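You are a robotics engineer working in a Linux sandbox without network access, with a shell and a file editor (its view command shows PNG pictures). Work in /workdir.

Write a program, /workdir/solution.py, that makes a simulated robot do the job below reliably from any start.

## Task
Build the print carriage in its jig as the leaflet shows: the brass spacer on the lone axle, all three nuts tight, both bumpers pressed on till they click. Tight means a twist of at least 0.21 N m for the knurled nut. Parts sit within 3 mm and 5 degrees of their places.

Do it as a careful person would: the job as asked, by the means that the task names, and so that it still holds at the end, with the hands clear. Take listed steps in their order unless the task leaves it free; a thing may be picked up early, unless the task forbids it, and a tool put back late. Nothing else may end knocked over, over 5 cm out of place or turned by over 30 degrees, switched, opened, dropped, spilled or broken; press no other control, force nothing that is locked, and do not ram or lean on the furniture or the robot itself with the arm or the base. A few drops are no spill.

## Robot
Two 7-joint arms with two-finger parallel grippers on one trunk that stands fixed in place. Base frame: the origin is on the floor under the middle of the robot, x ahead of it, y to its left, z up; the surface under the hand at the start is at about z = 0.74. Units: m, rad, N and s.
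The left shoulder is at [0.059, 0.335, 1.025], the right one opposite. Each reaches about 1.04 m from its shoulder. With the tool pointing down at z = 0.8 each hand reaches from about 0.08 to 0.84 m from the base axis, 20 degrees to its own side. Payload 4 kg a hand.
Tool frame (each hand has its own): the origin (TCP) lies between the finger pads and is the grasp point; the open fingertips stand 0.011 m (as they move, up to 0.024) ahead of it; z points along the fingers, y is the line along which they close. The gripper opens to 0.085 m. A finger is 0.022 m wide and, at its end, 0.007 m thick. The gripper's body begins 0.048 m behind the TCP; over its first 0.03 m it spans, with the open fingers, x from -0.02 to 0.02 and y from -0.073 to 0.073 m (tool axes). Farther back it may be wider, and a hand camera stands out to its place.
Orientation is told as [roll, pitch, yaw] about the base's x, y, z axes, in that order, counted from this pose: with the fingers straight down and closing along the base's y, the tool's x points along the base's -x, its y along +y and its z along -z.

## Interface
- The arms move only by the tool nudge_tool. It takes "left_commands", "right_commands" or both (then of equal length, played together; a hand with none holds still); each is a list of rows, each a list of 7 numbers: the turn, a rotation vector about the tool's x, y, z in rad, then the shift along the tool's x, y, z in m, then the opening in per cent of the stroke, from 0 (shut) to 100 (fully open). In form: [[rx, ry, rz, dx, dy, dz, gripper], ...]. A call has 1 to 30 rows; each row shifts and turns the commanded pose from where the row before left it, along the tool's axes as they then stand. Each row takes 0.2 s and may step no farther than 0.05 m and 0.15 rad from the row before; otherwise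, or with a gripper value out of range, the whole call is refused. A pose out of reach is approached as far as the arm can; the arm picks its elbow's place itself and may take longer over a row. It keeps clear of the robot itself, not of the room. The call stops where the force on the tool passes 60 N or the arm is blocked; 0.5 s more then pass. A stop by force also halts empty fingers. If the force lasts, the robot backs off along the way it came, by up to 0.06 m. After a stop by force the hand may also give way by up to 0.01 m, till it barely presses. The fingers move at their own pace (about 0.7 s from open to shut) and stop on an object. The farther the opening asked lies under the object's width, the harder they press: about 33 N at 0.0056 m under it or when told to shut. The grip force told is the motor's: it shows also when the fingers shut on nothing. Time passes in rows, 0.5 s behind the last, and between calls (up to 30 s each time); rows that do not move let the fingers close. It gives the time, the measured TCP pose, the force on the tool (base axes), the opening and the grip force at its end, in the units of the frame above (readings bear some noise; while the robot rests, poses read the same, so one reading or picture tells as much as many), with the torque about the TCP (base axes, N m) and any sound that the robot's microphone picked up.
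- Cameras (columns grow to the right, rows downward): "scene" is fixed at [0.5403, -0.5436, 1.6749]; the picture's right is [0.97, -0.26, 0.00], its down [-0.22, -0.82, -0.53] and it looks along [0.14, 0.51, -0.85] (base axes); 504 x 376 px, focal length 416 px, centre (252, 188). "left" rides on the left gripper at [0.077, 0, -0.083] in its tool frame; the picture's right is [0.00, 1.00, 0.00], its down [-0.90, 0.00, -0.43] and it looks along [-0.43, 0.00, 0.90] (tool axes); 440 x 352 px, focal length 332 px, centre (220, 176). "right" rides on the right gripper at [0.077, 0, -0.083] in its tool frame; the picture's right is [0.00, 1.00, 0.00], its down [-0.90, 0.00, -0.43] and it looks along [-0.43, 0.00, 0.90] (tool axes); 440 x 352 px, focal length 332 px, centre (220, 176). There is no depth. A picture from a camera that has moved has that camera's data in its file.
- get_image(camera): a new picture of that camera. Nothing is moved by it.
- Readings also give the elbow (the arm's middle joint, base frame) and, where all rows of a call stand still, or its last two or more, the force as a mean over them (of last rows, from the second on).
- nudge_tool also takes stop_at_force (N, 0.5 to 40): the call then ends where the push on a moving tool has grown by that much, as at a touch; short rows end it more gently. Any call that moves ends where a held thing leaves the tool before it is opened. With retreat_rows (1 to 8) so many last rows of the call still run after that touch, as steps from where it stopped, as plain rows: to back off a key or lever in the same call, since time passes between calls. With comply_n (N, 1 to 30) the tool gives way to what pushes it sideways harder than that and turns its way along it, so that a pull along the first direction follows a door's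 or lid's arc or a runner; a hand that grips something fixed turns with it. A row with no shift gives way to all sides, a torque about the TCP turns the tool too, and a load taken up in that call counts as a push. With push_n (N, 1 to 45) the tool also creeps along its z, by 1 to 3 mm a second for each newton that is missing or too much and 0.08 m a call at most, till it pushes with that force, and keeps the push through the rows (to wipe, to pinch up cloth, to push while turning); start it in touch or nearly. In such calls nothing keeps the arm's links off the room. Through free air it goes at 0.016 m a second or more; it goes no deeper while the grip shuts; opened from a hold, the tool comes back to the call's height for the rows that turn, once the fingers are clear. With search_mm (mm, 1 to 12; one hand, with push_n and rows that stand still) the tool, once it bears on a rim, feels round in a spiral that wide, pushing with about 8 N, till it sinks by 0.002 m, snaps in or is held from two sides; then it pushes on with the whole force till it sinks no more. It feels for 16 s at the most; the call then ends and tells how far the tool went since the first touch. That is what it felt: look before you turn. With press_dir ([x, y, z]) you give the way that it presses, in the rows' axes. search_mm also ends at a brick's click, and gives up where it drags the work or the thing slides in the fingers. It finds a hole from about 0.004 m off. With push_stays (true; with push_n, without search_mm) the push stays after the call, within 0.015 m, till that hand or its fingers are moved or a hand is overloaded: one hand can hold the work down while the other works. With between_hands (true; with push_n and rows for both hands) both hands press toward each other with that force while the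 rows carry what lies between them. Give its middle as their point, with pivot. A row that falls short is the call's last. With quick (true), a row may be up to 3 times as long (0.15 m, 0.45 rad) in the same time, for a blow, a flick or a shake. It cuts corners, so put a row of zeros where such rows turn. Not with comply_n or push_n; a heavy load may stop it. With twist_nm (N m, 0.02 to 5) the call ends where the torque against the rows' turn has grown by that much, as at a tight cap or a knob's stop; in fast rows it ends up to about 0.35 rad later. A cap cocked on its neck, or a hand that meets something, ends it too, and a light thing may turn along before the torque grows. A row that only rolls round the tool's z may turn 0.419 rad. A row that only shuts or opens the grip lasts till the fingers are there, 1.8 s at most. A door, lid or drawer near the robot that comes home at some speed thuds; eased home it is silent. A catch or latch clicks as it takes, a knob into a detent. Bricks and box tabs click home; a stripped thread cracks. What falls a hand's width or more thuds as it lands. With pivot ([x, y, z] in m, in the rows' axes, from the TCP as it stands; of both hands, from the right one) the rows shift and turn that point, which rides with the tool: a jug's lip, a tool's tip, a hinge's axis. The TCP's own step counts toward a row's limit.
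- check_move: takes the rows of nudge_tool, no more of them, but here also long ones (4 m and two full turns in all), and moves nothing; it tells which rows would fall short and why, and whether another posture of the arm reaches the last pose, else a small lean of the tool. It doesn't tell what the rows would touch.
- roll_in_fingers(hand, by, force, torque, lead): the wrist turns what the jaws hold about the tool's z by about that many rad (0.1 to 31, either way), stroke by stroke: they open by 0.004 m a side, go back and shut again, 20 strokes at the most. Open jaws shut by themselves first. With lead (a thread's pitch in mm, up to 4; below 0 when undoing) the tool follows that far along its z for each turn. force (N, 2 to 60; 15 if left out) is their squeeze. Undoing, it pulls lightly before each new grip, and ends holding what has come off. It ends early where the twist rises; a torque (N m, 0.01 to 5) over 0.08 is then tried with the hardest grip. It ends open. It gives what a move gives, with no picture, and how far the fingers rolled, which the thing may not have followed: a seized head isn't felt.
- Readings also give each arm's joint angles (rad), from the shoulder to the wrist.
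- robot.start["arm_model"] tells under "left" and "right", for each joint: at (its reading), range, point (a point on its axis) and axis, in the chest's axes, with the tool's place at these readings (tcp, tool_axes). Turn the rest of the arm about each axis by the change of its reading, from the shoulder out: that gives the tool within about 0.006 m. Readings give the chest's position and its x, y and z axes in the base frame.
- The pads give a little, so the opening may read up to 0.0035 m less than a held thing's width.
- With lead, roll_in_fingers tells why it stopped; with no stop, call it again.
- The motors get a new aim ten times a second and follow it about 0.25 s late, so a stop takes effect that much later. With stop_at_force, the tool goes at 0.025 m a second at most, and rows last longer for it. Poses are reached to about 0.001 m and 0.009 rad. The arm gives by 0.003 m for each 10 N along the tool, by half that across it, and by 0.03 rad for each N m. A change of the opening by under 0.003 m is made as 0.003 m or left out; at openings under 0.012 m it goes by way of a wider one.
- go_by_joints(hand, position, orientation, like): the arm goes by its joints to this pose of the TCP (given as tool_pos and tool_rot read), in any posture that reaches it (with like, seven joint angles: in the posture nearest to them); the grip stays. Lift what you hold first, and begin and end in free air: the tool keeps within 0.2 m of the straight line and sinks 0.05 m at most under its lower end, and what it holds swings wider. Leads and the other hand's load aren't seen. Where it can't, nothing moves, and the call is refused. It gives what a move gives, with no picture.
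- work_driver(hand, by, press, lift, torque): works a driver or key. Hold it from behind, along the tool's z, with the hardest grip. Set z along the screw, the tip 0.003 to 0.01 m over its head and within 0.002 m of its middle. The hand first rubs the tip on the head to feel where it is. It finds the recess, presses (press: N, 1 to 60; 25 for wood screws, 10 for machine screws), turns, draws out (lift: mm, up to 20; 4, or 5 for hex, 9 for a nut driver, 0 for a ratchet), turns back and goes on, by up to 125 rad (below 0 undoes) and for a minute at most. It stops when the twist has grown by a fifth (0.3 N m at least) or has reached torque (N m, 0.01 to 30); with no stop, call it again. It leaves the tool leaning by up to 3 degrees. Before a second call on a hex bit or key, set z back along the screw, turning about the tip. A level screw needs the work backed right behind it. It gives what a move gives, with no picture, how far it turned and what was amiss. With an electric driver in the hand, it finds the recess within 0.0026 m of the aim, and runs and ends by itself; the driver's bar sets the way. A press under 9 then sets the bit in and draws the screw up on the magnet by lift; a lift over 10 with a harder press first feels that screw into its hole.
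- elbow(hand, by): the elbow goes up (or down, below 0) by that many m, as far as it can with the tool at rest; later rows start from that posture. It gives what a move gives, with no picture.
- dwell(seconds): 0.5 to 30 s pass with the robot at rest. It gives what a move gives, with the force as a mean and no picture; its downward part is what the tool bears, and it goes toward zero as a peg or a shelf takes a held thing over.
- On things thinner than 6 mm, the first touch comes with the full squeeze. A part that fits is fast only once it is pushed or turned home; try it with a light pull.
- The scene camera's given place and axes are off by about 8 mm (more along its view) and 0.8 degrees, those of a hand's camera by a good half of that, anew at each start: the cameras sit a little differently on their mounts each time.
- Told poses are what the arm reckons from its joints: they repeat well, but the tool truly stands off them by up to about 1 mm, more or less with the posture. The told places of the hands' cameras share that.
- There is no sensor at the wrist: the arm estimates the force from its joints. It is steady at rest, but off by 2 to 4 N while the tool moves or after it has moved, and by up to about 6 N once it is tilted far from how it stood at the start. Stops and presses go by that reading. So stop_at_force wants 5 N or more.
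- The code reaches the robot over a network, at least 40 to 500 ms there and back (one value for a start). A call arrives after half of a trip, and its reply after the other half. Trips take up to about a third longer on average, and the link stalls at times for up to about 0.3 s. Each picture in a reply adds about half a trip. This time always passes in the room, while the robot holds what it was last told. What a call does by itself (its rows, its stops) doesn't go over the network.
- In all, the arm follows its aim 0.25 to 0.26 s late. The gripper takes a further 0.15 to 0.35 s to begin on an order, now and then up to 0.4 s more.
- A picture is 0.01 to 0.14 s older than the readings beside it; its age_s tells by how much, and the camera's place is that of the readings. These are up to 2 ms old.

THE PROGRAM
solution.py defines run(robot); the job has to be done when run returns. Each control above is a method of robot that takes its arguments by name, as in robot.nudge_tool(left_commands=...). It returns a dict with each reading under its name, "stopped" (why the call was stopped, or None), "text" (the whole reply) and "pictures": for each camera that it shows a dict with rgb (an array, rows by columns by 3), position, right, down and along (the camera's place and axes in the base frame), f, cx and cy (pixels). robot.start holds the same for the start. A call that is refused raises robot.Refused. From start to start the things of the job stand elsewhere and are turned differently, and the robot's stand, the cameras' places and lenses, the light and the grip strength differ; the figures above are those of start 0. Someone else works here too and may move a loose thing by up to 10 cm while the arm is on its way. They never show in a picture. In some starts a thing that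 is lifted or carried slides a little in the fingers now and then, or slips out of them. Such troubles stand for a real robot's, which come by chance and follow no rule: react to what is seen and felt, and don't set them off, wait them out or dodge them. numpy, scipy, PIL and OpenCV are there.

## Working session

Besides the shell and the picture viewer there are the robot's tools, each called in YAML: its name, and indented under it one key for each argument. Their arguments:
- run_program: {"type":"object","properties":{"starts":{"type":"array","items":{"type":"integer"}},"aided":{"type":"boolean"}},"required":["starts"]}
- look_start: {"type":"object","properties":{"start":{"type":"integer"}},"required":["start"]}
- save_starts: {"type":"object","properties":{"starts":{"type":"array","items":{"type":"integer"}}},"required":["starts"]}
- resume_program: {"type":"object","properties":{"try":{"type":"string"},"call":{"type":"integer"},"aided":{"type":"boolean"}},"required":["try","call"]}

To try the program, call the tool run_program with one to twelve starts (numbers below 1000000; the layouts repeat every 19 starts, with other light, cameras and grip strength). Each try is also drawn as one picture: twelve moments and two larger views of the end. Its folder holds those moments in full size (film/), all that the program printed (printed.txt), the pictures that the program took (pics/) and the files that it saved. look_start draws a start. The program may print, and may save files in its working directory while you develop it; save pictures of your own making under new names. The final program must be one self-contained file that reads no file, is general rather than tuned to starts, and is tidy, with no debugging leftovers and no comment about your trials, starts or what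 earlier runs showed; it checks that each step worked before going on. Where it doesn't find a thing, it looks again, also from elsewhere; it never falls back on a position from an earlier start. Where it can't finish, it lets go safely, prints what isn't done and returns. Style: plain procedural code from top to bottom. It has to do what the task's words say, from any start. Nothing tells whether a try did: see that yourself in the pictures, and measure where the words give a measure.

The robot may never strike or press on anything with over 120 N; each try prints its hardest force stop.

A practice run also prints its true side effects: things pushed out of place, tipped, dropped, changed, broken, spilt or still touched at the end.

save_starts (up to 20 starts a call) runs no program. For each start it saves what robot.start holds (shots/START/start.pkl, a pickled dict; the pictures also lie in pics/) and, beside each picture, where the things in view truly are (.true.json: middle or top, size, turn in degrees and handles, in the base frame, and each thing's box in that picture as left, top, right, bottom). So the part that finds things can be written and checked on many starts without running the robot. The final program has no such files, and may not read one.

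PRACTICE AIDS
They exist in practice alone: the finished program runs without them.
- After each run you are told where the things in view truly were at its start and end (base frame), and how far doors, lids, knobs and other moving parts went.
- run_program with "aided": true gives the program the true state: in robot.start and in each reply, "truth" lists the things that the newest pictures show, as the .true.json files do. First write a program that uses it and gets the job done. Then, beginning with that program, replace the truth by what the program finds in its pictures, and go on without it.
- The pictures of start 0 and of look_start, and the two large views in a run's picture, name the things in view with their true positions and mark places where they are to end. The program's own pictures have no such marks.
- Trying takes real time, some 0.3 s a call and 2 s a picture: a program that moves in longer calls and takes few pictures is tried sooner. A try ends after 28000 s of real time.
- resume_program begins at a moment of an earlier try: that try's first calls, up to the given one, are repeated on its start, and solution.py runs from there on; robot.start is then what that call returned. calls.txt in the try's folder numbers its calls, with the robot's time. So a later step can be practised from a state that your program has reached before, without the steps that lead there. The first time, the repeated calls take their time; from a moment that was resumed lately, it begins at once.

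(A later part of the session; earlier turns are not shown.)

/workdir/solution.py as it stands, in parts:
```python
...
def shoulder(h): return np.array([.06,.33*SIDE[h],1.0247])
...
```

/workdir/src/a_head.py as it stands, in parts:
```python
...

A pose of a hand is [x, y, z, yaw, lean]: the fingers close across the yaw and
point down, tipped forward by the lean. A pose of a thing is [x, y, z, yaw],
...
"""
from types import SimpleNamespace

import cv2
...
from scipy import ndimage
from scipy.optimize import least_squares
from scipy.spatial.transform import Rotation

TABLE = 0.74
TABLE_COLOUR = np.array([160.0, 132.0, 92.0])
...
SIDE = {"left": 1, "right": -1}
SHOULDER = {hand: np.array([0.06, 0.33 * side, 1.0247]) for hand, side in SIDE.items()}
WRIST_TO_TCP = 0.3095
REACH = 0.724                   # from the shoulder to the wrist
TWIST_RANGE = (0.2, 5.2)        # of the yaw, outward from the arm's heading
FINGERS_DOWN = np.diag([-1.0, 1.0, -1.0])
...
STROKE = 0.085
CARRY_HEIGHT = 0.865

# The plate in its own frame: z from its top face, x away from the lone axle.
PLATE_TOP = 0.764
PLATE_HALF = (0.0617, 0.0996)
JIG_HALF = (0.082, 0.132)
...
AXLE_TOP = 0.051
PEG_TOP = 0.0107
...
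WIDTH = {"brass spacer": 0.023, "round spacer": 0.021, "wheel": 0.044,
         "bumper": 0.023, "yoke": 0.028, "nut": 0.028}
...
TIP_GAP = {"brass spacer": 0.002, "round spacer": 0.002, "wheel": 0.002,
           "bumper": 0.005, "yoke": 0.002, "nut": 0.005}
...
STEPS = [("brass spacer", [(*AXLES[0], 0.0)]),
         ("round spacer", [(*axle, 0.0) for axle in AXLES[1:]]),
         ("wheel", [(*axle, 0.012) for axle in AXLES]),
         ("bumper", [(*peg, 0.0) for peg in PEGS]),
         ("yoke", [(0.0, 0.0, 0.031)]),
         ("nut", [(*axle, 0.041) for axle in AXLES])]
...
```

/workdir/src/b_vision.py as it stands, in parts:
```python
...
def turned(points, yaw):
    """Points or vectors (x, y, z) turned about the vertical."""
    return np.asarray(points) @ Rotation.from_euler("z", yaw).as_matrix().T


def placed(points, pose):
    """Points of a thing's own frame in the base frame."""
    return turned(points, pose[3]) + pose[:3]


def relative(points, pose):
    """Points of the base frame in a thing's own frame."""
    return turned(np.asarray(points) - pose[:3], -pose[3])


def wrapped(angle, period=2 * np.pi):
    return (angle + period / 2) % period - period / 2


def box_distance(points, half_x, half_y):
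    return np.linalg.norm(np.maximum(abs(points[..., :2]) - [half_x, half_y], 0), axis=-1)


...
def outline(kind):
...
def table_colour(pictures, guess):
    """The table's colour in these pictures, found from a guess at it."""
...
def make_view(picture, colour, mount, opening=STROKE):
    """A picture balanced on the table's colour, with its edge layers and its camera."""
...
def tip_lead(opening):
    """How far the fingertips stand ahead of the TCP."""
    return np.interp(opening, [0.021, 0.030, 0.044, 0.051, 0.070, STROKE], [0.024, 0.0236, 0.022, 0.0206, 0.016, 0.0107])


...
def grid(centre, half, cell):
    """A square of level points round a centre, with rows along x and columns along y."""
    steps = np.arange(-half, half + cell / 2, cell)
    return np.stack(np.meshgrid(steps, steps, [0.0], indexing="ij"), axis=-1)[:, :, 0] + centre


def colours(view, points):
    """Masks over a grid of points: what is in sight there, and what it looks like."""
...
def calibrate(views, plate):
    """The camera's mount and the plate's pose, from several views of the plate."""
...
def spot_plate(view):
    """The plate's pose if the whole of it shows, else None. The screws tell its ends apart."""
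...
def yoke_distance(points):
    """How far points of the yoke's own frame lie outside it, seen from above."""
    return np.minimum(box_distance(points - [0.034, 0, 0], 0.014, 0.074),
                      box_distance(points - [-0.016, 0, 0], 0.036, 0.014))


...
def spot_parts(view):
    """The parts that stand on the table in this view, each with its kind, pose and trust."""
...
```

```bash
cd /workdir; python3 - <<'E'
p='src/a_head.py'; s=open(p).read()
a=s.index('A pose of a hand'); b=s.index('"""\nfrom types')
s=s[:a]+'''A pose of a hand is [x, y, z, roll, pitch, yaw], as the robot reads it. A pose
of a thing is [x, y, z, yaw], with z at its underside. Things are found and
measured with the hand cameras, which are first calibrated on the carriage plate.
One arm works at a time, while the other is parked.
'''+s[b:]
s=s.replace("from scipy.optimize import least_squares\n","from scipy.optimize import least_squares, linear_sum_assignment\nfrom scipy.spatial import cKDTree\n")
s=s.replace("REACH = 0.724                   # from the shoulder to the wrist","REACH = (0.26, 0.724)           # from the shoulder to the wrist")
s=s.replace("CARRY_HEIGHT = 0.865\n",'''PARK_JOINTS = [-0.6, 0.15, -0.4, 1.95, 0.1, 1.05, 2.2]
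STILL = [0.0] * 6
MAP_CELL = 0.004
''')
open(p,'w').write(s)
E
cat > src/c_motion.py <<'E'


# ---------------------------------------------------------------- the arms

def hand_axes(pose):
    return Rotation.from_euler("xyz", pose[3:]).as_matrix() @ FINGERS_DOWN


def heading(hand, point):
    """The direction in which a point lies from the shoulder."""
    x, y = point[:2] - SHOULDER[hand][:2]
    return np.arctan2(y, x)


def twist(hand, pose):
    """How far the hand is turned outward from its arm's heading."""
    middle = np.mean(TWIST_RANGE)
    return middle + wrapped(SIDE[hand] * (pose[5] - heading(hand, pose)) - middle)


def hand_at(hand, point, turn, lean=0.0):
    """The pose of a hand at a point with this twist, and with its fingers tipped forward by the lean."""
    return np.r_[point[:3], 0.0, -lean, heading(hand, point) + SIDE[hand] * turn]


def raised(pose, height):
    return pose + height * np.eye(len(pose))[2]


def within_reach(hand, pose):
    """The pose, shifted on the level as far as the arm's length asks."""
    arm = pose[:3] - WRIST_TO_TCP * hand_axes(pose)[:, 2] - SHOULDER[hand]
    radius = np.linalg.norm(arm[:2])
    allowed = np.clip(radius, REACH[0], np.sqrt(REACH[1] ** 2 - arm[2] ** 2))
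    return pose + np.r_[arm[:2] * (allowed / radius - 1), 0, 0, 0, 0]


def reaches(hand, pose):
    return (TWIST_RANGE[0] <= twist(hand, pose) <= TWIST_RANGE[1] and SIDE[hand] * heading(hand, pose) > -0.95
            and np.allclose(within_reach(hand, pose), pose))


def measured(state, hand):
    return np.r_[state.reply[hand + "_tool_pos"], state.reply[hand + "_tool_rot"]]


def width(state, hand):
    return state.reply[hand + "_width"]


def nudge(state, hand, rows, **options):
    """Play rows with the present opening. Returns why the call was stopped, if it was."""
    rows = [[*map(float, row), 100 * state.opening[hand] / STROKE] for row in rows]
    state.reply = state.robot.nudge_tool(**{hand + "_commands": rows}, **options)
    if state.reply["stopped"] or "push_n" in options:
        state.aim[hand] = measured(state, hand)
    return state.reply["stopped"]


def set_opening(state, hand, opening):
    state.opening[hand] = float(min(opening, STROKE))
    nudge(state, hand, [STILL])


def follow(state, hand, path, step=0.04, **options):
    """Go along a path of poses in even rows. Returns why the hand was stopped, if it was."""
    path = np.array([state.aim[hand], *path])
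    path[:, 5] = np.unwrap(path[:, 5])
    change = abs(np.diff(path, axis=0))
    effort = np.maximum(np.linalg.norm(change[:, :3], axis=1) / step, change[:, 3:].sum(axis=1) / 0.14)
    effort = np.r_[0, np.cumsum(effort)]
    marks = np.linspace(0, effort[-1], int(effort[-1]) + 2)
    poses = np.transpose([np.interp(marks, effort, column) for column in path.T])
    rows = [np.r_[Rotation.from_matrix(hand_axes(a).T @ hand_axes(b)).as_rotvec(), (b - a)[:3] @ hand_axes(a)]
            for a, b in zip(poses, poses[1:])] + [STILL]
    for first in range(0, len(rows), 30):
        stopped = nudge(state, hand, rows[first:first + 30], **options)
        if stopped:
            return stopped
    state.aim[hand] = path[-1]
    return None


def move(state, hand, *path, step=0.04):
    """Go along a path through free air."""
    stopped = follow(state, hand, path, step)
    if stopped:
        raise RuntimeError(f"the {hand} hand was stopped on its way: {stopped}")
    if np.linalg.norm((measured(state, hand) - path[-1])[:3]) > 0.012:
        state.aim[hand] = measured(state, hand)
        raise RuntimeError(f"the {hand} hand fell short of its goal")


def lower(state, hand, height, step=0.002):
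    """Go straight down to a height, or until something is touched. Returns whether it was."""
    goal = raised(state.aim[hand], height - state.aim[hand][2])
    return bool(follow(state, hand, [goal], step, stop_at_force=7))


def at_safe_height(state, hand, pose):
    """The pose, raised so that the hand and its load clear the loose parts and, near the jig, the axles."""
    overhang = 0.25 * abs(pose[4]) + (0.11 if state.held and state.held.kind == "yoke" else 0.025)
    gap = box_distance(relative(pose[:3], state.jig), *PLATE_HALF) - overhang
    height = np.interp(gap, [0.01, 0.05], [PLATE_TOP + 0.102, TABLE + 0.065])
    return within_reach(hand, raised(pose, max(height - pose[2], 0)))


def drawn_back(state, hand, pose):
    """The pose, drawn toward the shoulder until it is no longer behind the jig, where the leaflet stands."""
    arm = pose[:2] - SHOULDER[hand][:2]
    return pose - np.r_[arm * max(pose[0] - state.jig[0] - 0.04, 0) / arm[0], 0, 0, 0, 0]


def travel(state, hand, goal):
    """Go up, over to the goal and down. The hand turns only on the near side of the jig."""
    start = state.aim[hand]
    corners = [start, drawn_back(state, hand, start), drawn_back(state, hand, goal), goal]
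    corners = [np.r_[pose[:3], twist(hand, pose), -pose[4]] for pose in corners]
    points = np.vstack([np.linspace(a, b, 20) for a, b in zip(corners, corners[1:])])
    path = [at_safe_height(state, hand, hand_at(hand, point, *point[3:])) for point in points]
    if path[0][2] > start[2] + 0.002:
        move(state, hand, path[0], step=0.02)
    move(state, hand, *path, step=0.03 if state.held else 0.045)
    if path[-1][2] > goal[2] + 0.0005:
        move(state, hand, goal, step=0.015)


def park_pose(hand):
    return hand_at(hand, np.array([0.38, 0.45 * SIDE[hand], 1.0]), 0.6)


def settle(state, hand):
    """Bring the arm by its joints into its parking posture, from which its pose is known exactly."""
    pose = park_pose(hand)
    state.reply = state.robot.go_by_joints(hand=hand, position=pose[:3].tolist(),
                                           orientation=pose[3:].tolist(), like=PARK_JOINTS)
    state.aim[hand] = pose


def park(state, hand):
    if not np.array_equal(state.aim[hand], park_pose(hand)):
        travel(state, hand, park_pose(hand))
        settle(state, hand)
E
cat > src/d_looking.py <<'E'


# ---------------------------------------------------------------- looking round

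def take_picture(state, camera):
    return state.robot.get_image(camera=camera)["pictures"][camera]


def look(state, hand):
    return make_view(take_picture(state, hand), state.colour[hand], state.mount[hand], width(state, hand))


def pictures_from(state, hand, poses):
    pictures = []
    for pose in poses:
        travel(state, hand, within_reach(hand, pose))
        pictures.append(take_picture(state, hand))
    return pictures


def find_plate(state):
    """The plate's rough pose, from the scene camera or else from a hand held high."""
    plate = spot_plate(make_view(take_picture(state, "scene"), TABLE_COLOUR, np.zeros(6), np.inf))
    for hand, side in SIDE.items():
        for x, y in ((0.42, 0.05), (0.54, 0.05), (0.54, 0.25), (0.42, 0.25)):
            if plate is None:
                move(state, hand, hand_at(hand, np.array([x, side * y, 1.08]), 0.3))
                plate = spot_plate(make_view(take_picture(state, hand), TABLE_COLOUR, np.zeros(6)))
        move(state, hand, park_pose(hand))
    if plate is None:
        raise RuntimeError("the carriage plate is nowhere to be seen")
    return plate


def survey_poses(state, hand, scatter=0.0):
    """Poses from which a hand sees its side of the table; with scatter, other ones each time."""
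    poses = []
    for x, y, lean in ((-0.17, 0.38, 0.0), (0.06, 0.40, 0.15), (0.06, 0.22, 0.15), (0.06, 0.04, 0.15),
                       (-0.17, 0.04, 0.0), (-0.17, 0.21, 0.0)):
        back, aside, turn, tip = scatter * state.dice.uniform([0, -0.08, 0, -0.1], [0.06, 0.08, 0.6, 0.3])
        point = np.array([state.jig[0] + x - back, state.jig[1] / 2 + SIDE[hand] * (y + aside), TABLE + 0.24])
        poses.append(hand_at(hand, point, 0.25 + turn, lean + tip))
    return poses


def calibration_poses(state, hand):
    """Poses that show the plate from both its ends, from two heights and with the hand turned."""
    return [hand_at(hand, placed([x, SIDE[hand] * y, z], state.jig), turn)
            for x, y, z, turn in ((-0.02, 0.05, 0.16, 0.3), (-0.02, -0.04, 0.11, 0.3), (0, 0, 0.125, 1.8), (0, 0, 0.125, 3.2))]


def part_distance(part, points):
    """How far points lie outside a part, seen from above."""
    points = relative(points, part.pose)
    if part.kind == "yoke":
        return yoke_distance(points)
    return np.linalg.norm(points[..., :2], axis=-1) - WIDTH[part.kind] / 2


def take_note(state, view):
    """Bring the list of loose parts and the map of the open table up to date. Returns the parts seen."""
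    bare = ndimage.binary_opening(colours(view, state.ground)["table"], iterations=2)
    state.open_table |= bare
    state.parts = [part for part in state.parts if bare[part_distance(part, state.ground) <= 0].mean() < 0.7]
    seen = spot_parts(view)
    for new in seen:
        alike = [old for old in state.parts
                 if old.kind == new.kind == "yoke" or np.linalg.norm((old.pose - new.pose)[:2]) < 0.018]
        if new.trust > 0.6 or all(new.trust > old.trust for old in alike):
            state.parts = [old for old in state.parts if not any(old is other for other in alike)] + [new]
        if new.trust > 0.6:
            state.open_table |= part_distance(new, state.ground) < 0.012
    return seen


def get_bearings(state, hand):
    """Calibrate a hand's camera on the plate, and note what lies on its side of the table."""
    pictures = pictures_from(state, hand, survey_poses(state, hand))
    state.colour[hand] = table_colour(pictures, TABLE_COLOUR)
    plate = state.jig
    for _ in range(3):
        close_ups = pictures_from(state, hand, calibration_poses(state, hand))
        views = [make_view(picture, state.colour[hand], np.zeros(6)) for picture in close_ups]
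        plate = next((pose for pose in map(spot_plate, views) if pose is not None), plate)
        state.mount[hand], state.plate[hand], share = calibrate(views, plate)
        if share > 0.7:
            break
    else:
        raise RuntimeError(f"the {hand} camera does not make out the plate")
    state.jig = state.plate[hand]
    for picture in pictures + close_ups:
        take_note(state, make_view(picture, state.colour[hand], state.mount[hand]))
    state.open_table |= box_distance(relative(state.ground, state.jig), *JIG_HALF) < 0.012
    park(state, hand)


def parts_of(state, kind):
    return [part for part in state.parts if part.kind == kind]


def search_table(state, kind):
    """Look over the table from ever new places until a part of this kind is seen."""
    for hand in [*SIDE] * 3:
        for pose in survey_poses(state, hand, 1.0):
            if not parts_of(state, kind):
                travel(state, hand, within_reach(hand, pose))
                take_note(state, look(state, hand))
        park(state, hand)
E
cat > src/e_plan.py <<'E'


# ---------------------------------------------------------------- planning

def make_grip(kind, x, y, turn, lean):
    """A hold on a part at (x, y) of its own frame: the TCP's offset in the hand's level axes, its turn and lean."""
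    lead = tip_lead(WIDTH[kind])
    height = TIP_GAP[kind] + 0.011 * abs(np.sin(lean)) + lead * np.cos(lean)
    offset = turned([x, y, 0.0], -turn) + [(0.015 - lead) * np.sin(lean), 0, height]
    return SimpleNamespace(kind=kind, offset=offset, turn=turn, lean=lean)


def grips_on(kind, lean, to_fit):
    """The holds on a part. The yoke is fitted by its stem, but may be fetched by its bar."""
    if kind != "yoke":
        return [make_grip(kind, 0, 0, np.pi / 6, lean)]
    holds = [(0.004, 0, 0)] + ([] if to_fit else [(0.034, 0.03, np.pi / 2), (0.034, -0.03, np.pi / 2)])
    return [make_grip(kind, x, y, turn + flip, lean) for x, y, turn in holds for flip in (0, np.pi)]


def holding_pose(grip, pose):
    """The pose of the hand that holds a part at this pose."""
    yaw = pose[3] + grip.turn
    return np.r_[pose[:3] + turned(grip.offset, yaw), 0.0, -grip.lean, yaw]


def held_pose(grip, pose):
    """The pose of the part that a hand at this pose holds."""
    return np.r_[pose[:3] - turned(grip.offset, pose[5]), pose[5] - grip.turn]


def obstacles(state, target=None):
    """Points on top of all that stands on the table. What is not known is taken to rise steeply."""
    depth = MAP_CELL * ndimage.distance_transform_edt(~state.open_table)
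    shell = (depth > MAP_CELL) & (depth < 0.12)
    unknown = state.ground[shell] + np.outer(2.5 * depth[shell], [0, 0, 1])
    level = grid(0.0, 0.14, 0.005).reshape(-1, 3)
    jig = level[box_distance(level, *JIG_HALF) == 0]
    carriage = level[box_distance(level, 0.055, 0.08) == 0] + [0, 0, 0.06]
    parts = [placed(outline(part.kind)[:, :3], part.pose) for part in state.parts if part is not target]
    return np.vstack([unknown, placed(jig, state.jig), placed(carriage, state.jig), *parts])


def crowding(pose, kind, points):
    """A cost for what comes near the open fingers, their links, the camera or the wrist."""
    points = (points[np.linalg.norm(points[:, :2] - pose[:2], axis=1) < 0.2] - pose[:3]) @ hand_axes(pose)
    points[:, 1] = abs(points[:, 1])
    inner = WIDTH[kind] / 2 + 0.008
    boxes = [((-0.011, inner, -0.02), (0.011, inner + 0.01, 0.024)), ((-0.02, 0, -0.09), (0.02, 0.073, -0.02)),
             ((0.02, 0, -0.115), (0.1, 0.025, -0.07)), ((-0.055, 0, -0.25), (0.085, 0.05, -0.09))]
    gaps = np.array([np.linalg.norm(points - np.clip(points, low, high), axis=1).min(initial=1) for low, high in boxes])
    return np.sum(2 * np.maximum(1 - gaps / 0.02, 0) ** 2 + 10 * (gaps < 0.001))


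def best_pose(hand, grip, pose, lift, points=None):
    """The cost and pose of the best way to hold a part at this pose and lift it so far; infinite if there is none."""
    symmetry = {"brass spacer": 6, "yoke": 1}.get(grip.kind, 24)
    options = [(np.inf, None)]
    for turn in np.arange(symmetry) * 2 * np.pi / symmetry:
        option = holding_pose(grip, pose + [0, 0, 0, turn])
        if reaches(hand, raised(option, lift)):
            cost = 0.15 * abs(twist(hand, option) - 0.4) + 2 * max(-SIDE[hand] * heading(hand, option) - 0.5, 0)
            options.append((cost + (0 if points is None else crowding(option, grip.kind, points)), option))
    return min(options, key=lambda option: option[0])


def seat_pose(state, hand, seat):
    return np.r_[placed(seat, state.plate[hand]), state.plate[hand][3]]


def seat_depth(kind, seat):
    """How far a part goes down over its peg or axle."""
    return (PEG_TOP if kind == "bumper" else AXLE_TOP) - seat[2]


def ways_to_fit(state, kind, seat):
    """The hands and grips that reach a seat, each with its cost. A nut is best turned upright."""
    for hand in SIDE:
        for lean in (0.0, 0.02, 0.04, 0.06, 0.08, 0.1):
            for grip in grips_on(kind, lean, True):
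                cost, _ = best_pose(hand, grip, seat_pose(state, hand, seat), seat_depth(kind, seat) + 0.004)
                if cost < np.inf:
                    yield cost + lean * (200 if kind == "nut" else 20), hand, grip


def way_to_fetch(part, points):
    """The best hand and grip for taking a part up, with its cost."""
    best = (np.inf, None, None)
    for tip in np.arange(0, 0.62, 0.04):
        for hand in SIDE:
            for grip in [grip for lean in {tip, -tip} for grip in grips_on(part.kind, lean, False)]:
                if 4 * tip < best[0]:
                    cost, _ = best_pose(hand, grip, part.pose, 0.03, points)
                    best = min(best, (cost + 4 * tip, hand, grip), key=lambda way: way[0])
    return best


def plan_move(state, kind, seats):
    """The next move: a part goes to a seat, or first to a place where the hand that will fit it can take it."""
    parts, ways = parts_of(state, kind), [list(ways_to_fit(state, kind, seat)) for seat in seats]
    plans = []
    for part in parts:
        points = obstacles(state, part)
        fetch_cost, fetcher, fetch_grip = way_to_fetch(part, points)
        plans.append([])
        for seat, fits in zip(seats, ways):
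            fit_cost, fitter, _ = min(fits, key=lambda way: way[0], default=(np.inf, None, None))
            plan = SimpleNamespace(cost=fetch_cost + fit_cost + 3, part=part, hand=fetcher, grip=fetch_grip,
                                   seat=None, fitter=fitter)
            for cost, hand, grip in fits:
                if cost < plan.cost:
                    cost += best_pose(hand, grip, part.pose, 0.03, points)[0]
                if cost < plan.cost:
                    plan = SimpleNamespace(cost=cost, part=part, hand=hand, grip=grip, seat=seat, fitter=hand)
            plans[-1].append(plan)
    pairs = zip(*linear_sum_assignment([[min(plan.cost, 1000) for plan in row] for row in plans]))
    plan = min((plans[row][column] for row, column in pairs), key=lambda plan: plan.cost)
    if plan.cost == np.inf:
        state.parts = [part for part in state.parts if part.kind != kind]
        raise RuntimeError(f"no {kind} can be brought to its seat from where it was seen")
    return plan


def resting_pose(state, hand, fitter):
    """The hand's pose for setting its part down on the nearest free spot that the fitter reaches with ease."""
    grip, now, points = state.held, state.aim[hand], obstacles(state)
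    tree, edge = cKDTree(points[:, :2]), outline(grip.kind)[:, :3]
    spots = grid([state.jig[0] - 0.04, 0, TABLE + grip.offset[2]], 0.45, 0.01).reshape(-1, 3)
    radius = np.linalg.norm((spots - SHOULDER[fitter])[:, :2], axis=1)
    spots = spots[(abs(spots[:, 0] - state.jig[0] + 0.04) < 0.15) & (radius > 0.32) & (radius < 0.67)]
    spots = spots[np.argsort(np.linalg.norm(spots - now[:3], axis=1))]
    for room in (0.035, 0.022, 0.01):
        for spot in spots[tree.query(spots[:, :2])[0] > room + 0.01]:
            pose = hand_at(hand, spot, np.clip(twist(hand, now), 0.25, 5.1), grip.lean)
            if (reaches(hand, raised(pose, 0.04)) and SIDE[fitter] * heading(fitter, spot) > -0.85
                    and tree.query(placed(edge, held_pose(grip, pose))[:, :2])[0].min() > room
                    and crowding(pose, grip.kind, points) < 1):
                return pose
    raise RuntimeError(f"there is no room to set the {grip.kind} down")
E
cat > src/f_job.py <<'E'


# ---------------------------------------------------------------- handling

def still_held(state, hand):
    return state.held is not None and width(state, hand) > WIDTH[state.held.kind] - 0.008


def held_shift(state, hand):
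    """How far the held part is seen from where it should be in the fingers, and the trust in that."""
    view = look(state, hand)
    expected = held_pose(state.held, measured(state, hand))
    pose, trust = locate(view, state.held.kind, expected, 0.006)
    return np.r_[turned((pose - expected)[:3], -state.aim[hand][5])[:2], pose[3] - expected[3]], trust


def confirm(state, hand, part, pose):
    """Look at a part from behind its holding pose. Returns it as seen now, if it is still there."""
    travel(state, hand, within_reach(hand, pose - np.r_[0.08 * hand_axes(pose)[:, 2], 0, 0, 0]))
    state.parts = [other for other in state.parts if other is not part]
    for seen in take_note(state, look(state, hand)):
        if seen.kind == part.kind and np.linalg.norm((seen.pose - part.pose)[:2]) < 0.02:
            return seen
    travel(state, hand, within_reach(hand, raised(drawn_back(state, hand, pose), 0.2)))
    take_note(state, look(state, hand))
    raise RuntimeError(f"the {part.kind} is no longer where it was seen")


def pick_up(state, hand, part, grip):
    kind = part.kind
    set_opening(state, hand, STROKE)
    part = confirm(state, hand, part, best_pose(hand, grip, part.pose, 0.03, obstacles(state, part))[1])
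    _, pose = best_pose(hand, grip, part.pose, 0.03, obstacles(state, part))
    if pose is None:
        raise RuntimeError(f"the {kind} has to be taken another way")
    hover = raised(pose, 0.027 - TIP_GAP[kind])
    state.opening[hand] = WIDTH[kind] + (0.02 if kind == "brass spacer" else 0.016)
    if abs(wrapped(hover[5] - state.aim[hand][5])) < 0.6:
        move(state, hand, hover, step=0.02)
    else:
        travel(state, hand, hover)
    seen, trust = locate(look(state, hand), kind, part.pose, 0.005)
    if trust < 0.5 or np.linalg.norm((seen - part.pose)[:2]) > 0.004:
        raise RuntimeError(f"the {kind} is not between the fingers")
    move(state, hand, hover + np.r_[(seen - part.pose)[:2], 0, 0, 0, 0])
    if lower(state, hand, pose[2], 0.004) and measured(state, hand)[2] > pose[2] + 0.003:
        raise RuntimeError(f"the fingers met something beside the {kind}")
    set_opening(state, hand, 0.0)
    if not -0.004 < width(state, hand) - WIDTH[kind] < 0.0015:
        raise RuntimeError(f"the fingers did not close squarely on the {kind}")
    offset = turned(measured(state, hand)[:3] - seen[:3], -pose[5])
    state.held = SimpleNamespace(**{**vars(grip), "offset": np.array([offset[0], grip.offset[1], offset[2]])})
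    state.held.shift, _ = held_shift(state, hand)
    state.parts = [other for other in state.parts if other is not part]


def let_go(state, hand):
    """Open the fingers a little, and rise clear."""
    set_opening(state, hand, max(width(state, hand) + 0.012, state.opening[hand]))
    state.held = None
    pose = state.aim[hand]
    move(state, hand, at_safe_height(state, hand, pose), step=0.015)


def set_down(state, hand, fitter):
    pose = resting_pose(state, hand, fitter)
    travel(state, hand, raised(pose, 0.015))
    lower(state, hand, pose[2] - 0.006)
    state.parts.append(SimpleNamespace(kind=state.held.kind, pose=held_pose(state.held, pose), trust=0.5))
    let_go(state, hand)


def feel_down(state, hand, push):
    """Press straight down and feel for the hole."""
    down = -hand_axes(state.aim[hand])[2]
    nudge(state, hand, [STILL] * 2, push_n=push, search_mm=4, press_dir=down.tolist())


def bring_over(state, hand, seat):
    """Carry the held part to just over its peg or axle. Returns the hand's height with the part seated."""
    depth = seat_depth(state.held.kind, seat)
    _, pose = best_pose(hand, state.held, seat_pose(state, hand, seat), depth)
    if pose is None:
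        raise RuntimeError(f"the {hand} hand does not reach the seat")
    travel(state, hand, within_reach(hand, raised(pose, depth + 0.012)))
    shift, trust = held_shift(state, hand)
    near = raised(pose, depth + 0.004)
    move(state, hand, near, step=0.003)
    state.aim[hand][[0, 1, 5]] = measured(state, hand)[[0, 1, 5]]
    move(state, hand, near)
    return pose[2]


def slide_on(state, hand, height):
    """Lower a spacer, wheel or the yoke over its axles until it rests at this height of the hand."""
    for _ in range(5):
        lower(state, hand, height - 0.005)
        if not still_held(state, hand):
            break
        if measured(state, hand)[2] < height + 0.0035:
            return
        feel_down(state, hand, 12)
    raise RuntimeError(f"the {state.held.kind} does not go down on its axle")


def press_on(state, hand):
    """Press a bumper onto its peg until it clicks."""
    for push in (25, 45, 45):
        feel_down(state, hand, push)
        if "snap" in state.reply["text"] or "click" in state.reply["text"]:
            return
    raise RuntimeError("the bumper does not click")


def screw_on(state, hand, height):
    """Set a nut on its thread and turn it tight."""
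    lower(state, hand, height)
    rolled = 0.0
    for _ in range(6):
        state.reply = state.robot.roll_in_fingers(hand=hand, by=31, lead=1.25, torque=0.38)
        rolled += state.reply["fingers rolled"]
        if state.reply["stopped"]:
            break
    state.aim[hand], state.opening[hand], state.held = measured(state, hand), width(state, hand), None
    if rolled < 20 or not state.reply["stopped"]:
        raise RuntimeError("the nut does not run down its thread")


def seen_seated(state, hand, kind, seat):
    """Whether a picture shows a part of this kind on the seat."""
    pose = seat_pose(state, hand, seat)
    state.opening[hand] = STROKE
    travel(state, hand, within_reach(hand, hand_at(hand, raised(pose[:3], 0.08), 0.4)))
    seen, trust = locate(look(state, hand), kind, pose, 0.004)
    return trust > 0.5 and np.linalg.norm((seen - pose)[:2]) < 0.003


def fit(state, hand, seat):
    kind = state.held.kind
    height = bring_over(state, hand, seat)
    if kind == "bumper":
        press_on(state, hand)
    elif kind == "nut":
        screw_on(state, hand, height)
    else:
        slide_on(state, hand, height)
    let_go(state, hand)
    if not seen_seated(state, hand, kind, seat):
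        print(f"The {kind} is not seen on its seat.")


def stand_back(state):
    """Set down what is held, and park both arms."""
    for hand in SIDE:
        if not np.array_equal(state.aim[hand], park_pose(hand)):
            if still_held(state, hand):
                move(state, hand, at_safe_height(state, hand, state.aim[hand]), step=0.01)
                set_down(state, hand, hand)
            else:
                let_go(state, hand)
            park(state, hand)


# ---------------------------------------------------------------- the job

def do_step(state, kind, seats):
    """Fit a part of this kind to each of the seats. Returns the seats that stay empty."""
    seats = list(seats)
    for _ in range(8 * len(seats) + 4):
        try:
            stand_back(state)
            if seats and not parts_of(state, kind):
                search_table(state, kind)
            if not seats or not parts_of(state, kind):
                break
            plan = plan_move(state, kind, seats)
            pick_up(state, plan.hand, plan.part, plan.grip)
            if plan.seat is None:
                set_down(state, plan.hand, plan.fitter)
            else:
                fit(state, plan.hand, plan.seat)
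                seats.remove(plan.seat)
            park(state, plan.hand)
        except (RuntimeError, state.robot.Refused) as trouble:
            print(f"Trying again: {trouble}.")
    return seats


def run(robot):
    state = SimpleNamespace(robot=robot, reply=robot.start, aim={}, opening=dict.fromkeys(SIDE, STROKE), held=None,
                            colour={}, mount={}, plate={}, parts=[], dice=np.random.default_rng(0))
    steps = list(STEPS)
    try:
        for hand in SIDE:
            settle(state, hand)
        state.jig = find_plate(state)
        state.ground = grid([*state.jig[:2], TABLE], 0.7, MAP_CELL)
        state.open_table = np.zeros(state.ground.shape[:2], bool)
        for hand in SIDE:
            get_bearings(state, hand)
        while steps and not do_step(state, *steps[0]):
            steps.pop(0)
        stand_back(state)
    except (RuntimeError, robot.Refused) as trouble:
        print(f"Giving up: {trouble}.")
    if steps:
        print("Not done:", ", ".join(kind + "s" * (len(seats) > 1) for kind, seats in steps))
    else:
        print("The carriage is built.")
E
cat > dev/hook.py <<'E'


# ================================================================ development hook
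import builtins as _b, time as _t, pickle as _p, traceback as _tb
_LOG = open("log.txt", "w"); _S = {}
np.set_printoptions(suppress=True, linewidth=200, legacy="1.25")
def _log(*a):
    _b.print(f"{_S.get('clock', 0):6.1f} #{_S.get('n', 0):<3d}", *a, file=_LOG); _LOG.flush()
def print(*a):
    _log("PRINT", *a); _b.print(f"{_S.get('clock', 0):.0f}", *[str(x)[:150] for x in a])
class _Robot:
    def __init__(self, robot): self._r = robot; self.start = robot.start; self.Refused = robot.Refused
    def __getattr__(self, name):
        def call(**k):
            try: r = getattr(self._r, name)(**k)
            except self.Refused as e:
                _log("REFUSED", name, e); raise
            _S["n"] = _S.get("n", 0) + 1
            if name == "get_image":
                _S["truth"] = r.get("truth"); _S["pic"] = r["pictures"][k["camera"]]; return r
            _S["clock"] = r.get("clock", 0)
            h = k.get("hand") or ("left" if "left_commands" in k else "right")
            opts = {a: b for a, b in k.items() if a in ("stop_at_force", "push_n", "by", "torque")}
            extra = [l for l in r["text"].splitlines() if any(w in l for w in ("heard", "stopped", "went", "rolled", "strokes"))]
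            _log("  .", name[:5], h[0], len(k.get(h + "_commands", [])), opts or "", r[h + "_tool_pos"], r[h + "_tool_rot"], "F", r[h + "_wrist_force"], "w", r[h + "_width"], *[l[:150] for l in extra])
            return r
        return call
def _short(x):
    if isinstance(x, np.ndarray): return str(np.round(x, 4).tolist()) if x.size < 8 else "arr"
    if isinstance(x, SimpleNamespace): return "" if hasattr(x, "robot") or hasattr(x, "rgb") else "{" + " ".join(f"{k}={_short(v)}" for k, v in vars(x).items()) + "}"
    if isinstance(x, (list, tuple)): return "(" + ",".join(map(_short, x[:14])) + ")"
    return f"{x:.4g}" if isinstance(x, float) else str(x)
def _wrap(name, args=True):
    f = globals()[name]
    def g(*a, **k):
        t = _t.process_time(); r = f(*a, **k)
        _log(name.upper(), *([_short(x) for x in a] if args else []), "->", _short(r), f"[{_t.process_time() - t:.1f}s]"); return r
    globals()[name] = g
for _n in ("find_plate", "plan_move", "held_shift", "seen_seated", "resting_pose", "bring_over", "search_table"): _wrap(_n)
for _n in ("calibrate", "confirm"): _wrap(_n, False)
_locate = locate
def locate(view, kind, guess, within, *a):
    pose, trust = _locate(view, kind, guess, within, *a)
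    if _tb.extract_stack(limit=2)[0].name not in ("spot_parts", "calibrate", "<listcomp>", "spot_plate"):
        _log("locate", kind, "d(mm)", np.round((pose - guess) * 1000, 1).tolist(), f"{trust:.2f}")
    return pose, trust
_do_step = do_step
def do_step(state, kind, seats):
    _log("STEP", kind, [(p.kind[:3], *np.round(p.pose[:2], 3).tolist()) for p in state.parts])
    _p.dump({k: v for k, v in vars(state).items() if k not in ("robot", "ground", "reply")}, open(f"state_{kind.replace(' ', '_')}.pkl", "wb"))
    if kind == _STOP: return seats
    return _do_step(state, kind, seats)
_run = run
def run(robot):
    try: _run(_Robot(robot))
    except Exception:
        _log(_tb.format_exc()); raise
_STOP = None
E
cat > dev/build.sh <<'E'
#!/bin/bash
# build.sh            -> clean solution.py ; build.sh dbg ["extra python"] -> with hook
cd /workdir; cat src/*.py > solution.py; cp solution.py dev/sol.py
if [ "$1" = dbg ]; then cat dev/hook.py >> solution.py; echo "$2" >> solution.py; fi
python3 -m py_compile solution.py && wc -l solution.py
E
chmod +x dev/build.sh; dev/build.sh dbg '_STOP="nut"'
```

```text
1066 solution.py
```

run_program:
  starts: [2]
  aided: true

```text
start 2: the program ran to its end; ended at 514 s after 286 calls; force stops 0; side effects: none; picture: runs/011_start2/film.png
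truly, at the start (base frame, m): round wheel spacer middle [0.293, 0.2, 0.746], turned -144.0 degrees; guide wheel middle [0.618, 0.315, 0.747], turned 17.0 degrees; round wheel spacer middle [0.403, 0.347, 0.746], turned -66.0 degrees; guide wheel middle [0.32, 0.068, 0.747], turned -80.0 degrees; hex wheel spacer middle [0.369, 0.297, 0.746], turned 107.0 degrees; guide wheel middle [0.461, 0.253, 0.747], turned 140.0 degrees; wheel yoke middle [0.61, -0.16, 0.745], turned 75.0 degrees; knurled nut middle [0.64, -0.018, 0.749], turned 102.0 degrees; knurled nut middle [0.307, -0.01, 0.749], turned -16.0 degrees; knurled nut middle [0.343, -0.184, 0.749], turned -27.0 degrees; end bumper middle [0.407, -0.28, 0.75], turned -56.0 degrees; end bumper middle [0.375, -0.132, 0.75], turned 0.0 degrees; carriage plate middle [0.49, 0.08, 0.783], turned -90.0 degrees
truly, at the end (base frame, m): guide wheel middle [0.453, 0.08, 0.783], turned -13.0 degrees; guide wheel middle [0.524, 0.138, 0.783], turned -124.0 degrees; guide wheel middle [0.524, 0.022, 0.783], turned -130.0 degrees; wheel yoke middle [0.488, 0.08, 0.8], turned -91.0 degrees; knurled nut middle [0.64, -0.018, 0.749], turned 102.0 degrees; end bumper middle [0.454, 0.158, 0.774], turned 14.0 degrees
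178 Trying again: the round spacer is not between the fingers.
195 Trying again: the round spacer is no longer where it was seen.
513 Not done: nuts
```

```bash
cd /workdir; grep -v "  \. " runs/011_start2/log.txt | cut -c1-260; grep "stop_at\|push_n" runs/011_start2/log.txt | cut -c1-250 | grep -v "stop_at_force': 7} .* w 0.0[3-6][0-9]*$"
```

```text
  13.9 #7   FIND_PLATE  -> [0.491, 0.0843, 0.764, 0.0051] [0.2s]
  40.1 #27  CALIBRATE -> ([-0.0009, -0.0043, 0.0097, -0.0005, -0.0098, 0.0014],[0.4903, 0.0798, 0.764, 0.0011],0.9206) [0.3s]
  76.3 #49  CALIBRATE -> ([-0.0032, 0.0034, -0.0058, 0.0102, -0.008, 0.0046],[0.4888, 0.0801, 0.764, -0.001],0.957) [0.4s]
  86.1 #51  STEP brass spacer [('whe', 0.619, 0.315), ('bra', 0.37, 0.297), ('rou', 0.403, 0.347), ('rou', 0.292, 0.2), ('whe', 0.319, 0.069), ('whe', 0.461, 0.254), ('bum', 0.406, -0.28), ('nut', 0.342, -0.184), ('yok', 0.608, -0.16), ('nut', 0.639, -0.018), 
  86.1 #51  PLAN_MOVE  brass spacer ((-0.036,0,0)) -> {cost=0.324 part={kind=brass spacer pose=[0.3698, 0.2967, 0.74, 0.3665] trust=1} hand=left grip={kind=brass spacer offset=[0.0, 0.0, 0.0259] turn=0.5236 lean=0} seat=(-0.036,0,0) fitter=left} [0.0s]
  89.1 #54  CONFIRM -> {kind=brass spacer pose=[0.3696, 0.2963, 0.74, 0.2618] trust=0.7674} [0.4s]
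  92.0 #56  locate brass spacer d(mm) [-0.6, 0.1, 0.0, -0.3] 0.66
  98.2 #60  locate brass spacer d(mm) [0.1, -0.7, 0.0, 0.2] 0.43
  98.2 #60  HELD_SHIFT  left -> ([-0.0004, -0.0005, 0.0002],0.4324) [0.0s]
 104.1 #64  locate brass spacer d(mm) [-0.1, -0.1, 0.0, -0.0] 0.68
 104.1 #64  HELD_SHIFT  left -> ([-0.0001, -0.0, -0.0],0.6757) [0.0s]
 107.3 #66  BRING_OVER  left (-0.036,0,0) -> 0.7897 [0.0s]
 122.9 #73  locate brass spacer d(mm) [-0.3, 0.3, 0.0, 0.1] 0.58
 122.9 #73  SEEN_SEATED  left brass spacer (-0.036,0,0) -> True [0.0s]
 129.0 #76  STEP round spacer [('whe', 0.619, 0.315), ('rou', 0.292, 0.2), ('whe', 0.319, 0.069), ('whe', 0.461, 0.254), ('bum', 0.406, -0.28), ('nut', 0.342, -0.184), ('yok', 0.608, -0.16), ('nut', 0.639, -0.018), ('nut', 0.306, -0.009), ('bum', 0.373, -0.133
 129.0 #76  PLAN_MOVE  round spacer ((0.034,0.058,0),(0.034,-0.058,0)) -> {cost=0.1956 part={kind=round spacer pose=[0.4028, 0.3463, 0.74, 0.1017] trust=0.8333} hand=left grip={kind=round spacer offset=[0.0, 0.0, 0.026] turn=0.5236 lean=0} seat=(0.034,-0.058,0
 132.4 #79  CONFIRM -> {kind=round spacer pose=[0.4029, 0.3467, 0.74, 0.0821] trust=0.8806} [0.3s]
 134.8 #81  locate round spacer d(mm) [-0.6, 0.2, -0.0, 45.1] 0.81
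 140.3 #85  locate round spacer d(mm) [0.0, 0.0, 0.0, 0.1] 0.67
 140.3 #85  HELD_SHIFT  left -> ([0.0, 0.0, 0.0001],0.6667) [0.0s]
 147.1 #89  locate round spacer d(mm) [0.8, -0.2, 0.0, -0.4] 0.50
 147.1 #89  HELD_SHIFT  left -> ([0.0008, 0.0, -0.0004],0.5) [0.0s]
 150.3 #91  BRING_OVER  left (0.034,-0.058,0) -> 0.7901 [0.0s]
 164.2 #97  locate round spacer d(mm) [0.1, 0.1, 0.0, 0.2] 0.69
 164.2 #97  SEEN_SEATED  left round spacer (0.034,-0.058,0) -> True [0.0s]
 170.4 #100 PLAN_MOVE  round spacer ((0.034,0.058,0)) -> {cost=0.4736 part={kind=round spacer pose=[0.2922, 0.1996, 0.74, 0.0012] trust=0.9552} hand=left grip={kind=round spacer offset=[0.0, 0.0, 0.026] turn=0.5236 lean=0} seat=(0.034,0.058,0) fitter=left} [0.
 175.5 #103 CONFIRM -> {kind=round spacer pose=[0.2933, 0.1999, 0.74, 0.0003] trust=0.8235} [0.3s]
 178.4 #105 locate round spacer d(mm) [-3.0, 3.0, 0.0, 0.0] 0.00
 178.4 #105 PRINT Trying again: the round spacer is not between the fingers.
 187.0 #109 PLAN_MOVE  round spacer ((0.034,0.058,0)) -> {cost=0.467 part={kind=round spacer pose=[0.2933, 0.1999, 0.74, 0.0003] trust=0.8235} hand=left grip={kind=round spacer offset=[0.0, 0.0, 0.026] turn=0.5236 lean=0} seat=(0.034,0.058,0) fitter=left} [0.2
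 195.1 #114 PRINT Trying again: the round spacer is no longer where it was seen.
 205.3 #118 PLAN_MOVE  round spacer ((0.034,0.058,0)) -> {cost=1.242 part={kind=round spacer pose=[0.3131, 0.1246, 0.74, 0.0001] trust=1} hand=left grip={kind=round spacer offset=[0.0, 0.0, 0.026] turn=0.5236 lean=0} seat=(0.034,0.058,0) fitter=left} [0.5s]
 210.1 #121 CONFIRM -> {kind=round spacer pose=[0.313, 0.1242, 0.74, -0.0001] trust=0.803} [0.3s]
 212.4 #123 locate round spacer d(mm) [0.3, -0.1, 0.0, 0.1] 0.68
 218.1 #127 locate round spacer d(mm) [-0.2, -0.0, 0.0, -39.7] 0.64
 218.1 #127 HELD_SHIFT  left -> ([0.0001, 0.0002, -0.0397],0.6415) [0.0s]
 225.5 #131 locate round spacer d(mm) [0.2, -0.0, 0.0, 0.7] 0.66
 225.5 #131 HELD_SHIFT  left -> ([0.0002, -0.0, 0.0007],0.6604) [0.0s]
 228.8 #133 BRING_OVER  left (0.034,0.058,0) -> 0.7898 [0.0s]
 242.7 #139 locate round spacer d(mm) [0.1, -0.2, 0.0, 0.9] 0.66
 242.7 #139 SEEN_SEATED  left round spacer (0.034,0.058,0) -> True [0.0s]
 249.6 #142 STEP wheel [('whe', 0.619, 0.315), ('whe', 0.461, 0.254), ('bum', 0.406, -0.28), ('nut', 0.342, -0.184), ('yok', 0.608, -0.16), ('nut', 0.639, -0.018), ('nut', 0.306, -0.009), ('bum', 0.373, -0.133), ('whe', 0.32, 0.068)]
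 249.6 #142 PLAN_MOVE  wheel ((-0.036,0,0.012),(0.034,0.058,0.012),(0.034,-0.058,0.012)) -> {cost=0.1619 part={kind=wheel pose=[0.6186, 0.315, 0.74, -0.0] trust=0.6645} hand=left grip={kind=wheel offset=[0.0, 0.0, 0.024] turn=0.5236 lean=0} seat=(-0.036,0,0.01
 254.1 #145 CONFIRM -> {kind=wheel pose=[0.6181, 0.3151, 0.74, -0.0001] trust=0.9737} [0.3s]
 256.4 #147 locate wheel d(mm) [-0.2, -0.1, 0.0, 0.0] 0.96
 262.4 #151 locate wheel d(mm) [0.1, 0.1, 0.0, 0.0] 0.85
 262.4 #151 HELD_SHIFT  left -> ([0.0001, 0.0001, 0.0],0.8503) [0.0s]
 269.4 #155 locate wheel d(mm) [0.3, -0.0, 0.0, -0.0] 0.84
 269.4 #155 HELD_SHIFT  left -> ([0.0003, 0.0001, -0.0],0.8435) [0.0s]
 272.8 #157 BRING_OVER  left (-0.036,0,0.012) -> 0.8002 [0.0s]
 285.0 #163 locate wheel d(mm) [-0.3, -0.1, 0.0, 0.2] 0.87
 285.0 #163 SEEN_SEATED  left wheel (-0.036,0,0.012) -> True [0.0s]
 290.8 #166 PLAN_MOVE  wheel ((0.034,0.058,0.012),(0.034,-0.058,0.012)) -> {cost=0.7958 part={kind=wheel pose=[0.3198, 0.0681, 0.74, 0.0561] trust=0.9416} hand=left grip={kind=wheel offset=[0.0, 0.0, 0.024] turn=0.5236 lean=0} seat=(0.034,0.058,0.012) fitter=l
 295.4 #169 CONFIRM -> {kind=wheel pose=[0.3199, 0.0682, 0.74, -0.0011] trust=0.8742} [0.3s]
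 297.8 #171 locate wheel d(mm) [-0.2, 0.0, 0.0, 0.2] 0.92
 304.3 #175 locate wheel d(mm) [-0.0, -0.1, 0.0, 23.2] 0.81
 304.3 #175 HELD_SHIFT  left -> ([-0.0001, -0.0001, 0.0232],0.8069) [0.0s]
 310.4 #179 locate wheel d(mm) [0.2, 0.1, 0.0, 0.1] 0.83
 310.4 #179 HELD_SHIFT  left -> ([0.0002, 0.0001, 0.0001],0.8276) [0.0s]
 313.7 #181 BRING_OVER  left (0.034,0.058,0.012) -> 0.8002 [0.0s]
 325.6 #187 locate wheel d(mm) [-0.0, -0.2, 0.8, 0.2] 0.89
 325.6 #187 SEEN_SEATED  left wheel (0.034,0.058,0.012) -> True [0.0s]
 331.8 #190 PLAN_MOVE  wheel ((0.034,-0.058,0.012)) -> {cost=0.8189 part={kind=wheel pose=[0.4609, 0.2535, 0.74, 0.0002] trust=0.7351} hand=left grip={kind=wheel offset=[0.0, 0.0, 0.024] turn=0.5236 lean=0} seat=(0.034,-0.058,0.012) fitter=left} [0.2s]
 339.1 #193 CONFIRM -> {kind=wheel pose=[0.4614, 0.253, 0.74, 0.0] trust=0.9868} [0.3s]
 341.4 #195 locate wheel d(mm) [-0.1, 0.3, 0.0, -0.3] 0.98
 347.7 #199 locate wheel d(mm) [-0.2, -0.2, 0.0, -0.1] 0.79
 347.7 #199 HELD_SHIFT  left -> ([0.0003, -0.0002, -0.0001],0.7891) [0.0s]
 359.7 #204 locate wheel d(mm) [0.1, -0.1, 0.0, -0.0] 0.84
 359.7 #204 HELD_SHIFT  left -> ([0.0001, -0.0, -0.0],0.8435) [0.0s]
 363.0 #206 BRING_OVER  left (0.034,-0.058,0.012) -> 0.8002 [0.1s]
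 374.7 #212 locate wheel d(mm) [0.5, 0.0, 0.0, -0.1] 0.87
 374.7 #212 SEEN_SEATED  left wheel (0.034,-0.058,0.012) -> True [0.0s]
 382.4 #215 STEP bumper [('bum', 0.406, -0.28), ('nut', 0.342, -0.184), ('yok', 0.608, -0.16), ('nut', 0.639, -0.018), ('bum', 0.373, -0.133), ('nut', 0.307, -0.01)]
 382.4 #215 PLAN_MOVE  bumper ((-0.036,0.078,0),(-0.036,-0.078,0)) -> {cost=0.4133 part={kind=bumper pose=[0.4065, -0.2803, 0.74, 0.0249] trust=1} hand=right grip={kind=bumper offset=[0.0, 0.0, 0.0289] turn=0.5236 lean=0} seat=(-0.036,-0.078,0) fitter=right} [
 385.8 #218 CONFIRM -> {kind=bumper pose=[0.4061, -0.2799, 0.74, 0.0004] trust=1} [0.3s]
 388.6 #220 locate bumper d(mm) [0.1, -0.1, 0.0, -0.2] 0.90
 393.9 #224 locate bumper d(mm) [-0.2, -0.4, 0.0, 0.4] 0.69
 393.9 #224 HELD_SHIFT  right -> ([-0.0, -0.0005, 0.0004],0.6923) [0.0s]
 400.8 #228 locate bumper d(mm) [-0.4, -0.2, 0.0, 0.1] 0.73
 400.8 #228 HELD_SHIFT  right -> ([-0.0005, -0.0001, 0.0001],0.7308) [0.0s]
 404.2 #230 BRING_OVER  right (-0.036,-0.078,0) -> 0.7934 [0.0s]
 413.9 #236 locate bumper d(mm) [0.2, 0.2, 0.0, 0.2] 1.00
 413.9 #236 SEEN_SEATED  right bumper (-0.036,-0.078,0) -> True [0.0s]
 420.1 #239 PLAN_MOVE  bumper ((-0.036,0.078,0)) -> {cost=0.9445 part={kind=bumper pose=[0.373, -0.1328, 0.74, -0.1648] trust=0.9231} hand=right grip={kind=bumper offset=[0.0, 0.0, 0.0289] turn=0.5236 lean=0} seat=(-0.036,0.078,0) fitter=right} [0.1s]
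 424.3 #242 CONFIRM -> {kind=bumper pose=[0.3744, -0.1319, 0.74, -0.0004] trust=1} [0.3s]
 426.6 #244 locate bumper d(mm) [-0.1, 0.1, 0.0, 0.2] 0.90
 431.9 #248 locate bumper d(mm) [0.4, 0.1, 0.0, -0.0] 0.77
 431.9 #248 HELD_SHIFT  right -> ([0.0004, -0.0, -0.0],0.7692) [0.0s]
 439.0 #252 locate bumper d(mm) [1.3, 1.1, 0.0, -0.2] 0.53
 439.0 #252 HELD_SHIFT  right -> ([0.0017, 0.0003, -0.0002],0.5312) [0.0s]
 442.3 #254 BRING_OVER  right (-0.036,0.078,0) -> 0.7929 [0.0s]
 463.0 #261 locate bumper d(mm) [-0.6, -0.5, 0.0, 0.4] 1.00
 463.0 #261 SEEN_SEATED  right bumper (-0.036,0.078,0) -> True [0.0s]
 470.0 #264 STEP yoke [('yok', 0.608, -0.16), ('nut', 0.639, -0.018), ('nut', 0.307, -0.01), ('nut', 0.342, -0.184)]
 470.0 #264 PLAN_MOVE  yoke ((0,0,0.031)) -> {cost=1.068 part={kind=yoke pose=[0.6078, -0.1596, 0.74, 2.8741] trust=0.971} hand=right grip={kind=yoke offset=[0.004, 0.0, 0.0257] turn=0 lean=0} seat=(0,0,0.031) fitter=right} [0.0s]
 476.2 #267 CONFIRM -> {kind=yoke pose=[0.6076, -0.1593, 0.74, 2.8712] trust=0.9333} [0.3s]
 479.1 #269 locate yoke d(mm) [-0.1, 0.1, -0.0, -0.6] 0.90
 485.3 #273 locate yoke d(mm) [0.1, -0.2, -0.0, -3.2] 0.86
 485.3 #273 HELD_SHIFT  right -> ([-0.0001, 0.0001, -0.0032],0.8571) [0.0s]
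 495.2 #277 locate yoke d(mm) [-0.6, -0.1, -0.0, -3.5] 0.93
 495.2 #277 HELD_SHIFT  right -> ([-0.0006, -0.0001, -0.0035],0.925) [0.0s]
 498.4 #279 BRING_OVER  right (0,0,0.031) -> 0.8209 [0.0s]
 507.4 #284 locate yoke d(mm) [-0.1, 0.3, -0.0, -8.2] 0.94
 507.4 #284 SEEN_SEATED  right yoke (0,0,0.031) -> True [0.0s]
 513.4 #286 STEP nut [('nut', 0.639, -0.018), ('nut', 0.307, -0.01), ('nut', 0.342, -0.184)]
 513.4 #286 PRINT Not done: nuts
 114.2 #67    . nudge l 30 {'stop_at_force': 7} [0.4545, 0.0794, 0.7896] [0.0, 0.0, 0.524] F [0.4, 0.2, 3.5] w 0.0229
 115.4 #68    . nudge l 2 {'stop_at_force': 7} [0.4545, 0.0793, 0.7896] [0.0, 0.0, 0.524] F [-0.7, 1.0, 7.7] w 0.0229
 157.4 #92    . nudge l 30 {'stop_at_force': 7} [0.5244, 0.0221, 0.7901] [0.0, 0.003, -0.255] F [-0.4, -1.0, 0.6] w 0.0207 stopped in row 30 (left hand): the force on the tool changed by as much as was asked; the commanded pose now lies on the row's 
 235.9 #134   . nudge l 30 {'stop_at_force': 7} [0.5239, 0.1379, 0.7898] [-0.002, 0.0, -0.003] F [0.0, 0.1, -0.8] w 0.0207 stopped in row 30 (left hand): the force on the tool changed by as much as was asked; the commanded pose now lies on the row's 
 278.8 #158   . nudge l 26 {'stop_at_force': 7} [0.4537, 0.0796, 0.8002] [0.0, 0.002, -0.255] F [-0.1, 0.5, 0.3] w 0.044 stopped in row 26 (left hand): the force on the tool changed by as much as was asked; the commanded pose now lies on the row's li
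 319.5 #182   . nudge l 26 {'stop_at_force': 7} [0.524, 0.1374, 0.8002] [-0.002, 0.002, 0.002] F [1.1, 1.1, 3.1] w 0.0433 stopped in row 25 (left hand): the force on the tool changed by as much as was asked; the commanded pose now lies on the row's l
 368.9 #207   . nudge l 26 {'stop_at_force': 7} [0.5241, 0.0219, 0.8002] [0.0, -0.002, -0.262] F [0.5, -0.3, 1.2] w 0.044 stopped in row 25 (left hand): the force on the tool changed by as much as was asked; the commanded pose now lies on the row's l
 407.3 #231   . nudge r 2 {'push_n': 25} [0.4537, 0.0025, 0.7931] [-0.007, -0.005, 0.262] F [2.4, -0.2, -0.4] w 0.0226 the right tool went since the first touch: [-0.0005, 0.0002, -0.0091] heard: snap stopped in row 2 (right hand): it sank and bears 
 446.4 #255   . nudge r 2 {'push_n': 25} [0.4525, 0.1583, 0.7939] [-0.002, -0.007, 0.52] F [2.0, 0.8, 2.6] w 0.0218 the right tool went since the first touch: [-0.0004, -0.0006, -0.0079] stopped in row 2 (right hand): it sank and bears again, or is h
 456.2 #256   . nudge r 2 {'push_n': 45} [0.4527, 0.1578, 0.7876] [0.002, -0.029, 0.517] F [2.4, 2.0, 2.0] w 0.0218 the right tool went since the first touch: [-0.0001, -0.0006, -0.006] heard: snap stopped in row 2 (right hand): it sank and bears aga
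 502.4 #280   . nudge r 16 {'stop_at_force': 7} [0.4938, 0.0804, 0.8208] [0.0, 0.002, -0.007] F [2.2, 0.7, 0.8] w 0.0281 stopped in row 16 (right hand): the force on the tool changed by as much as was asked; the commanded pose now lies on the row's l
```

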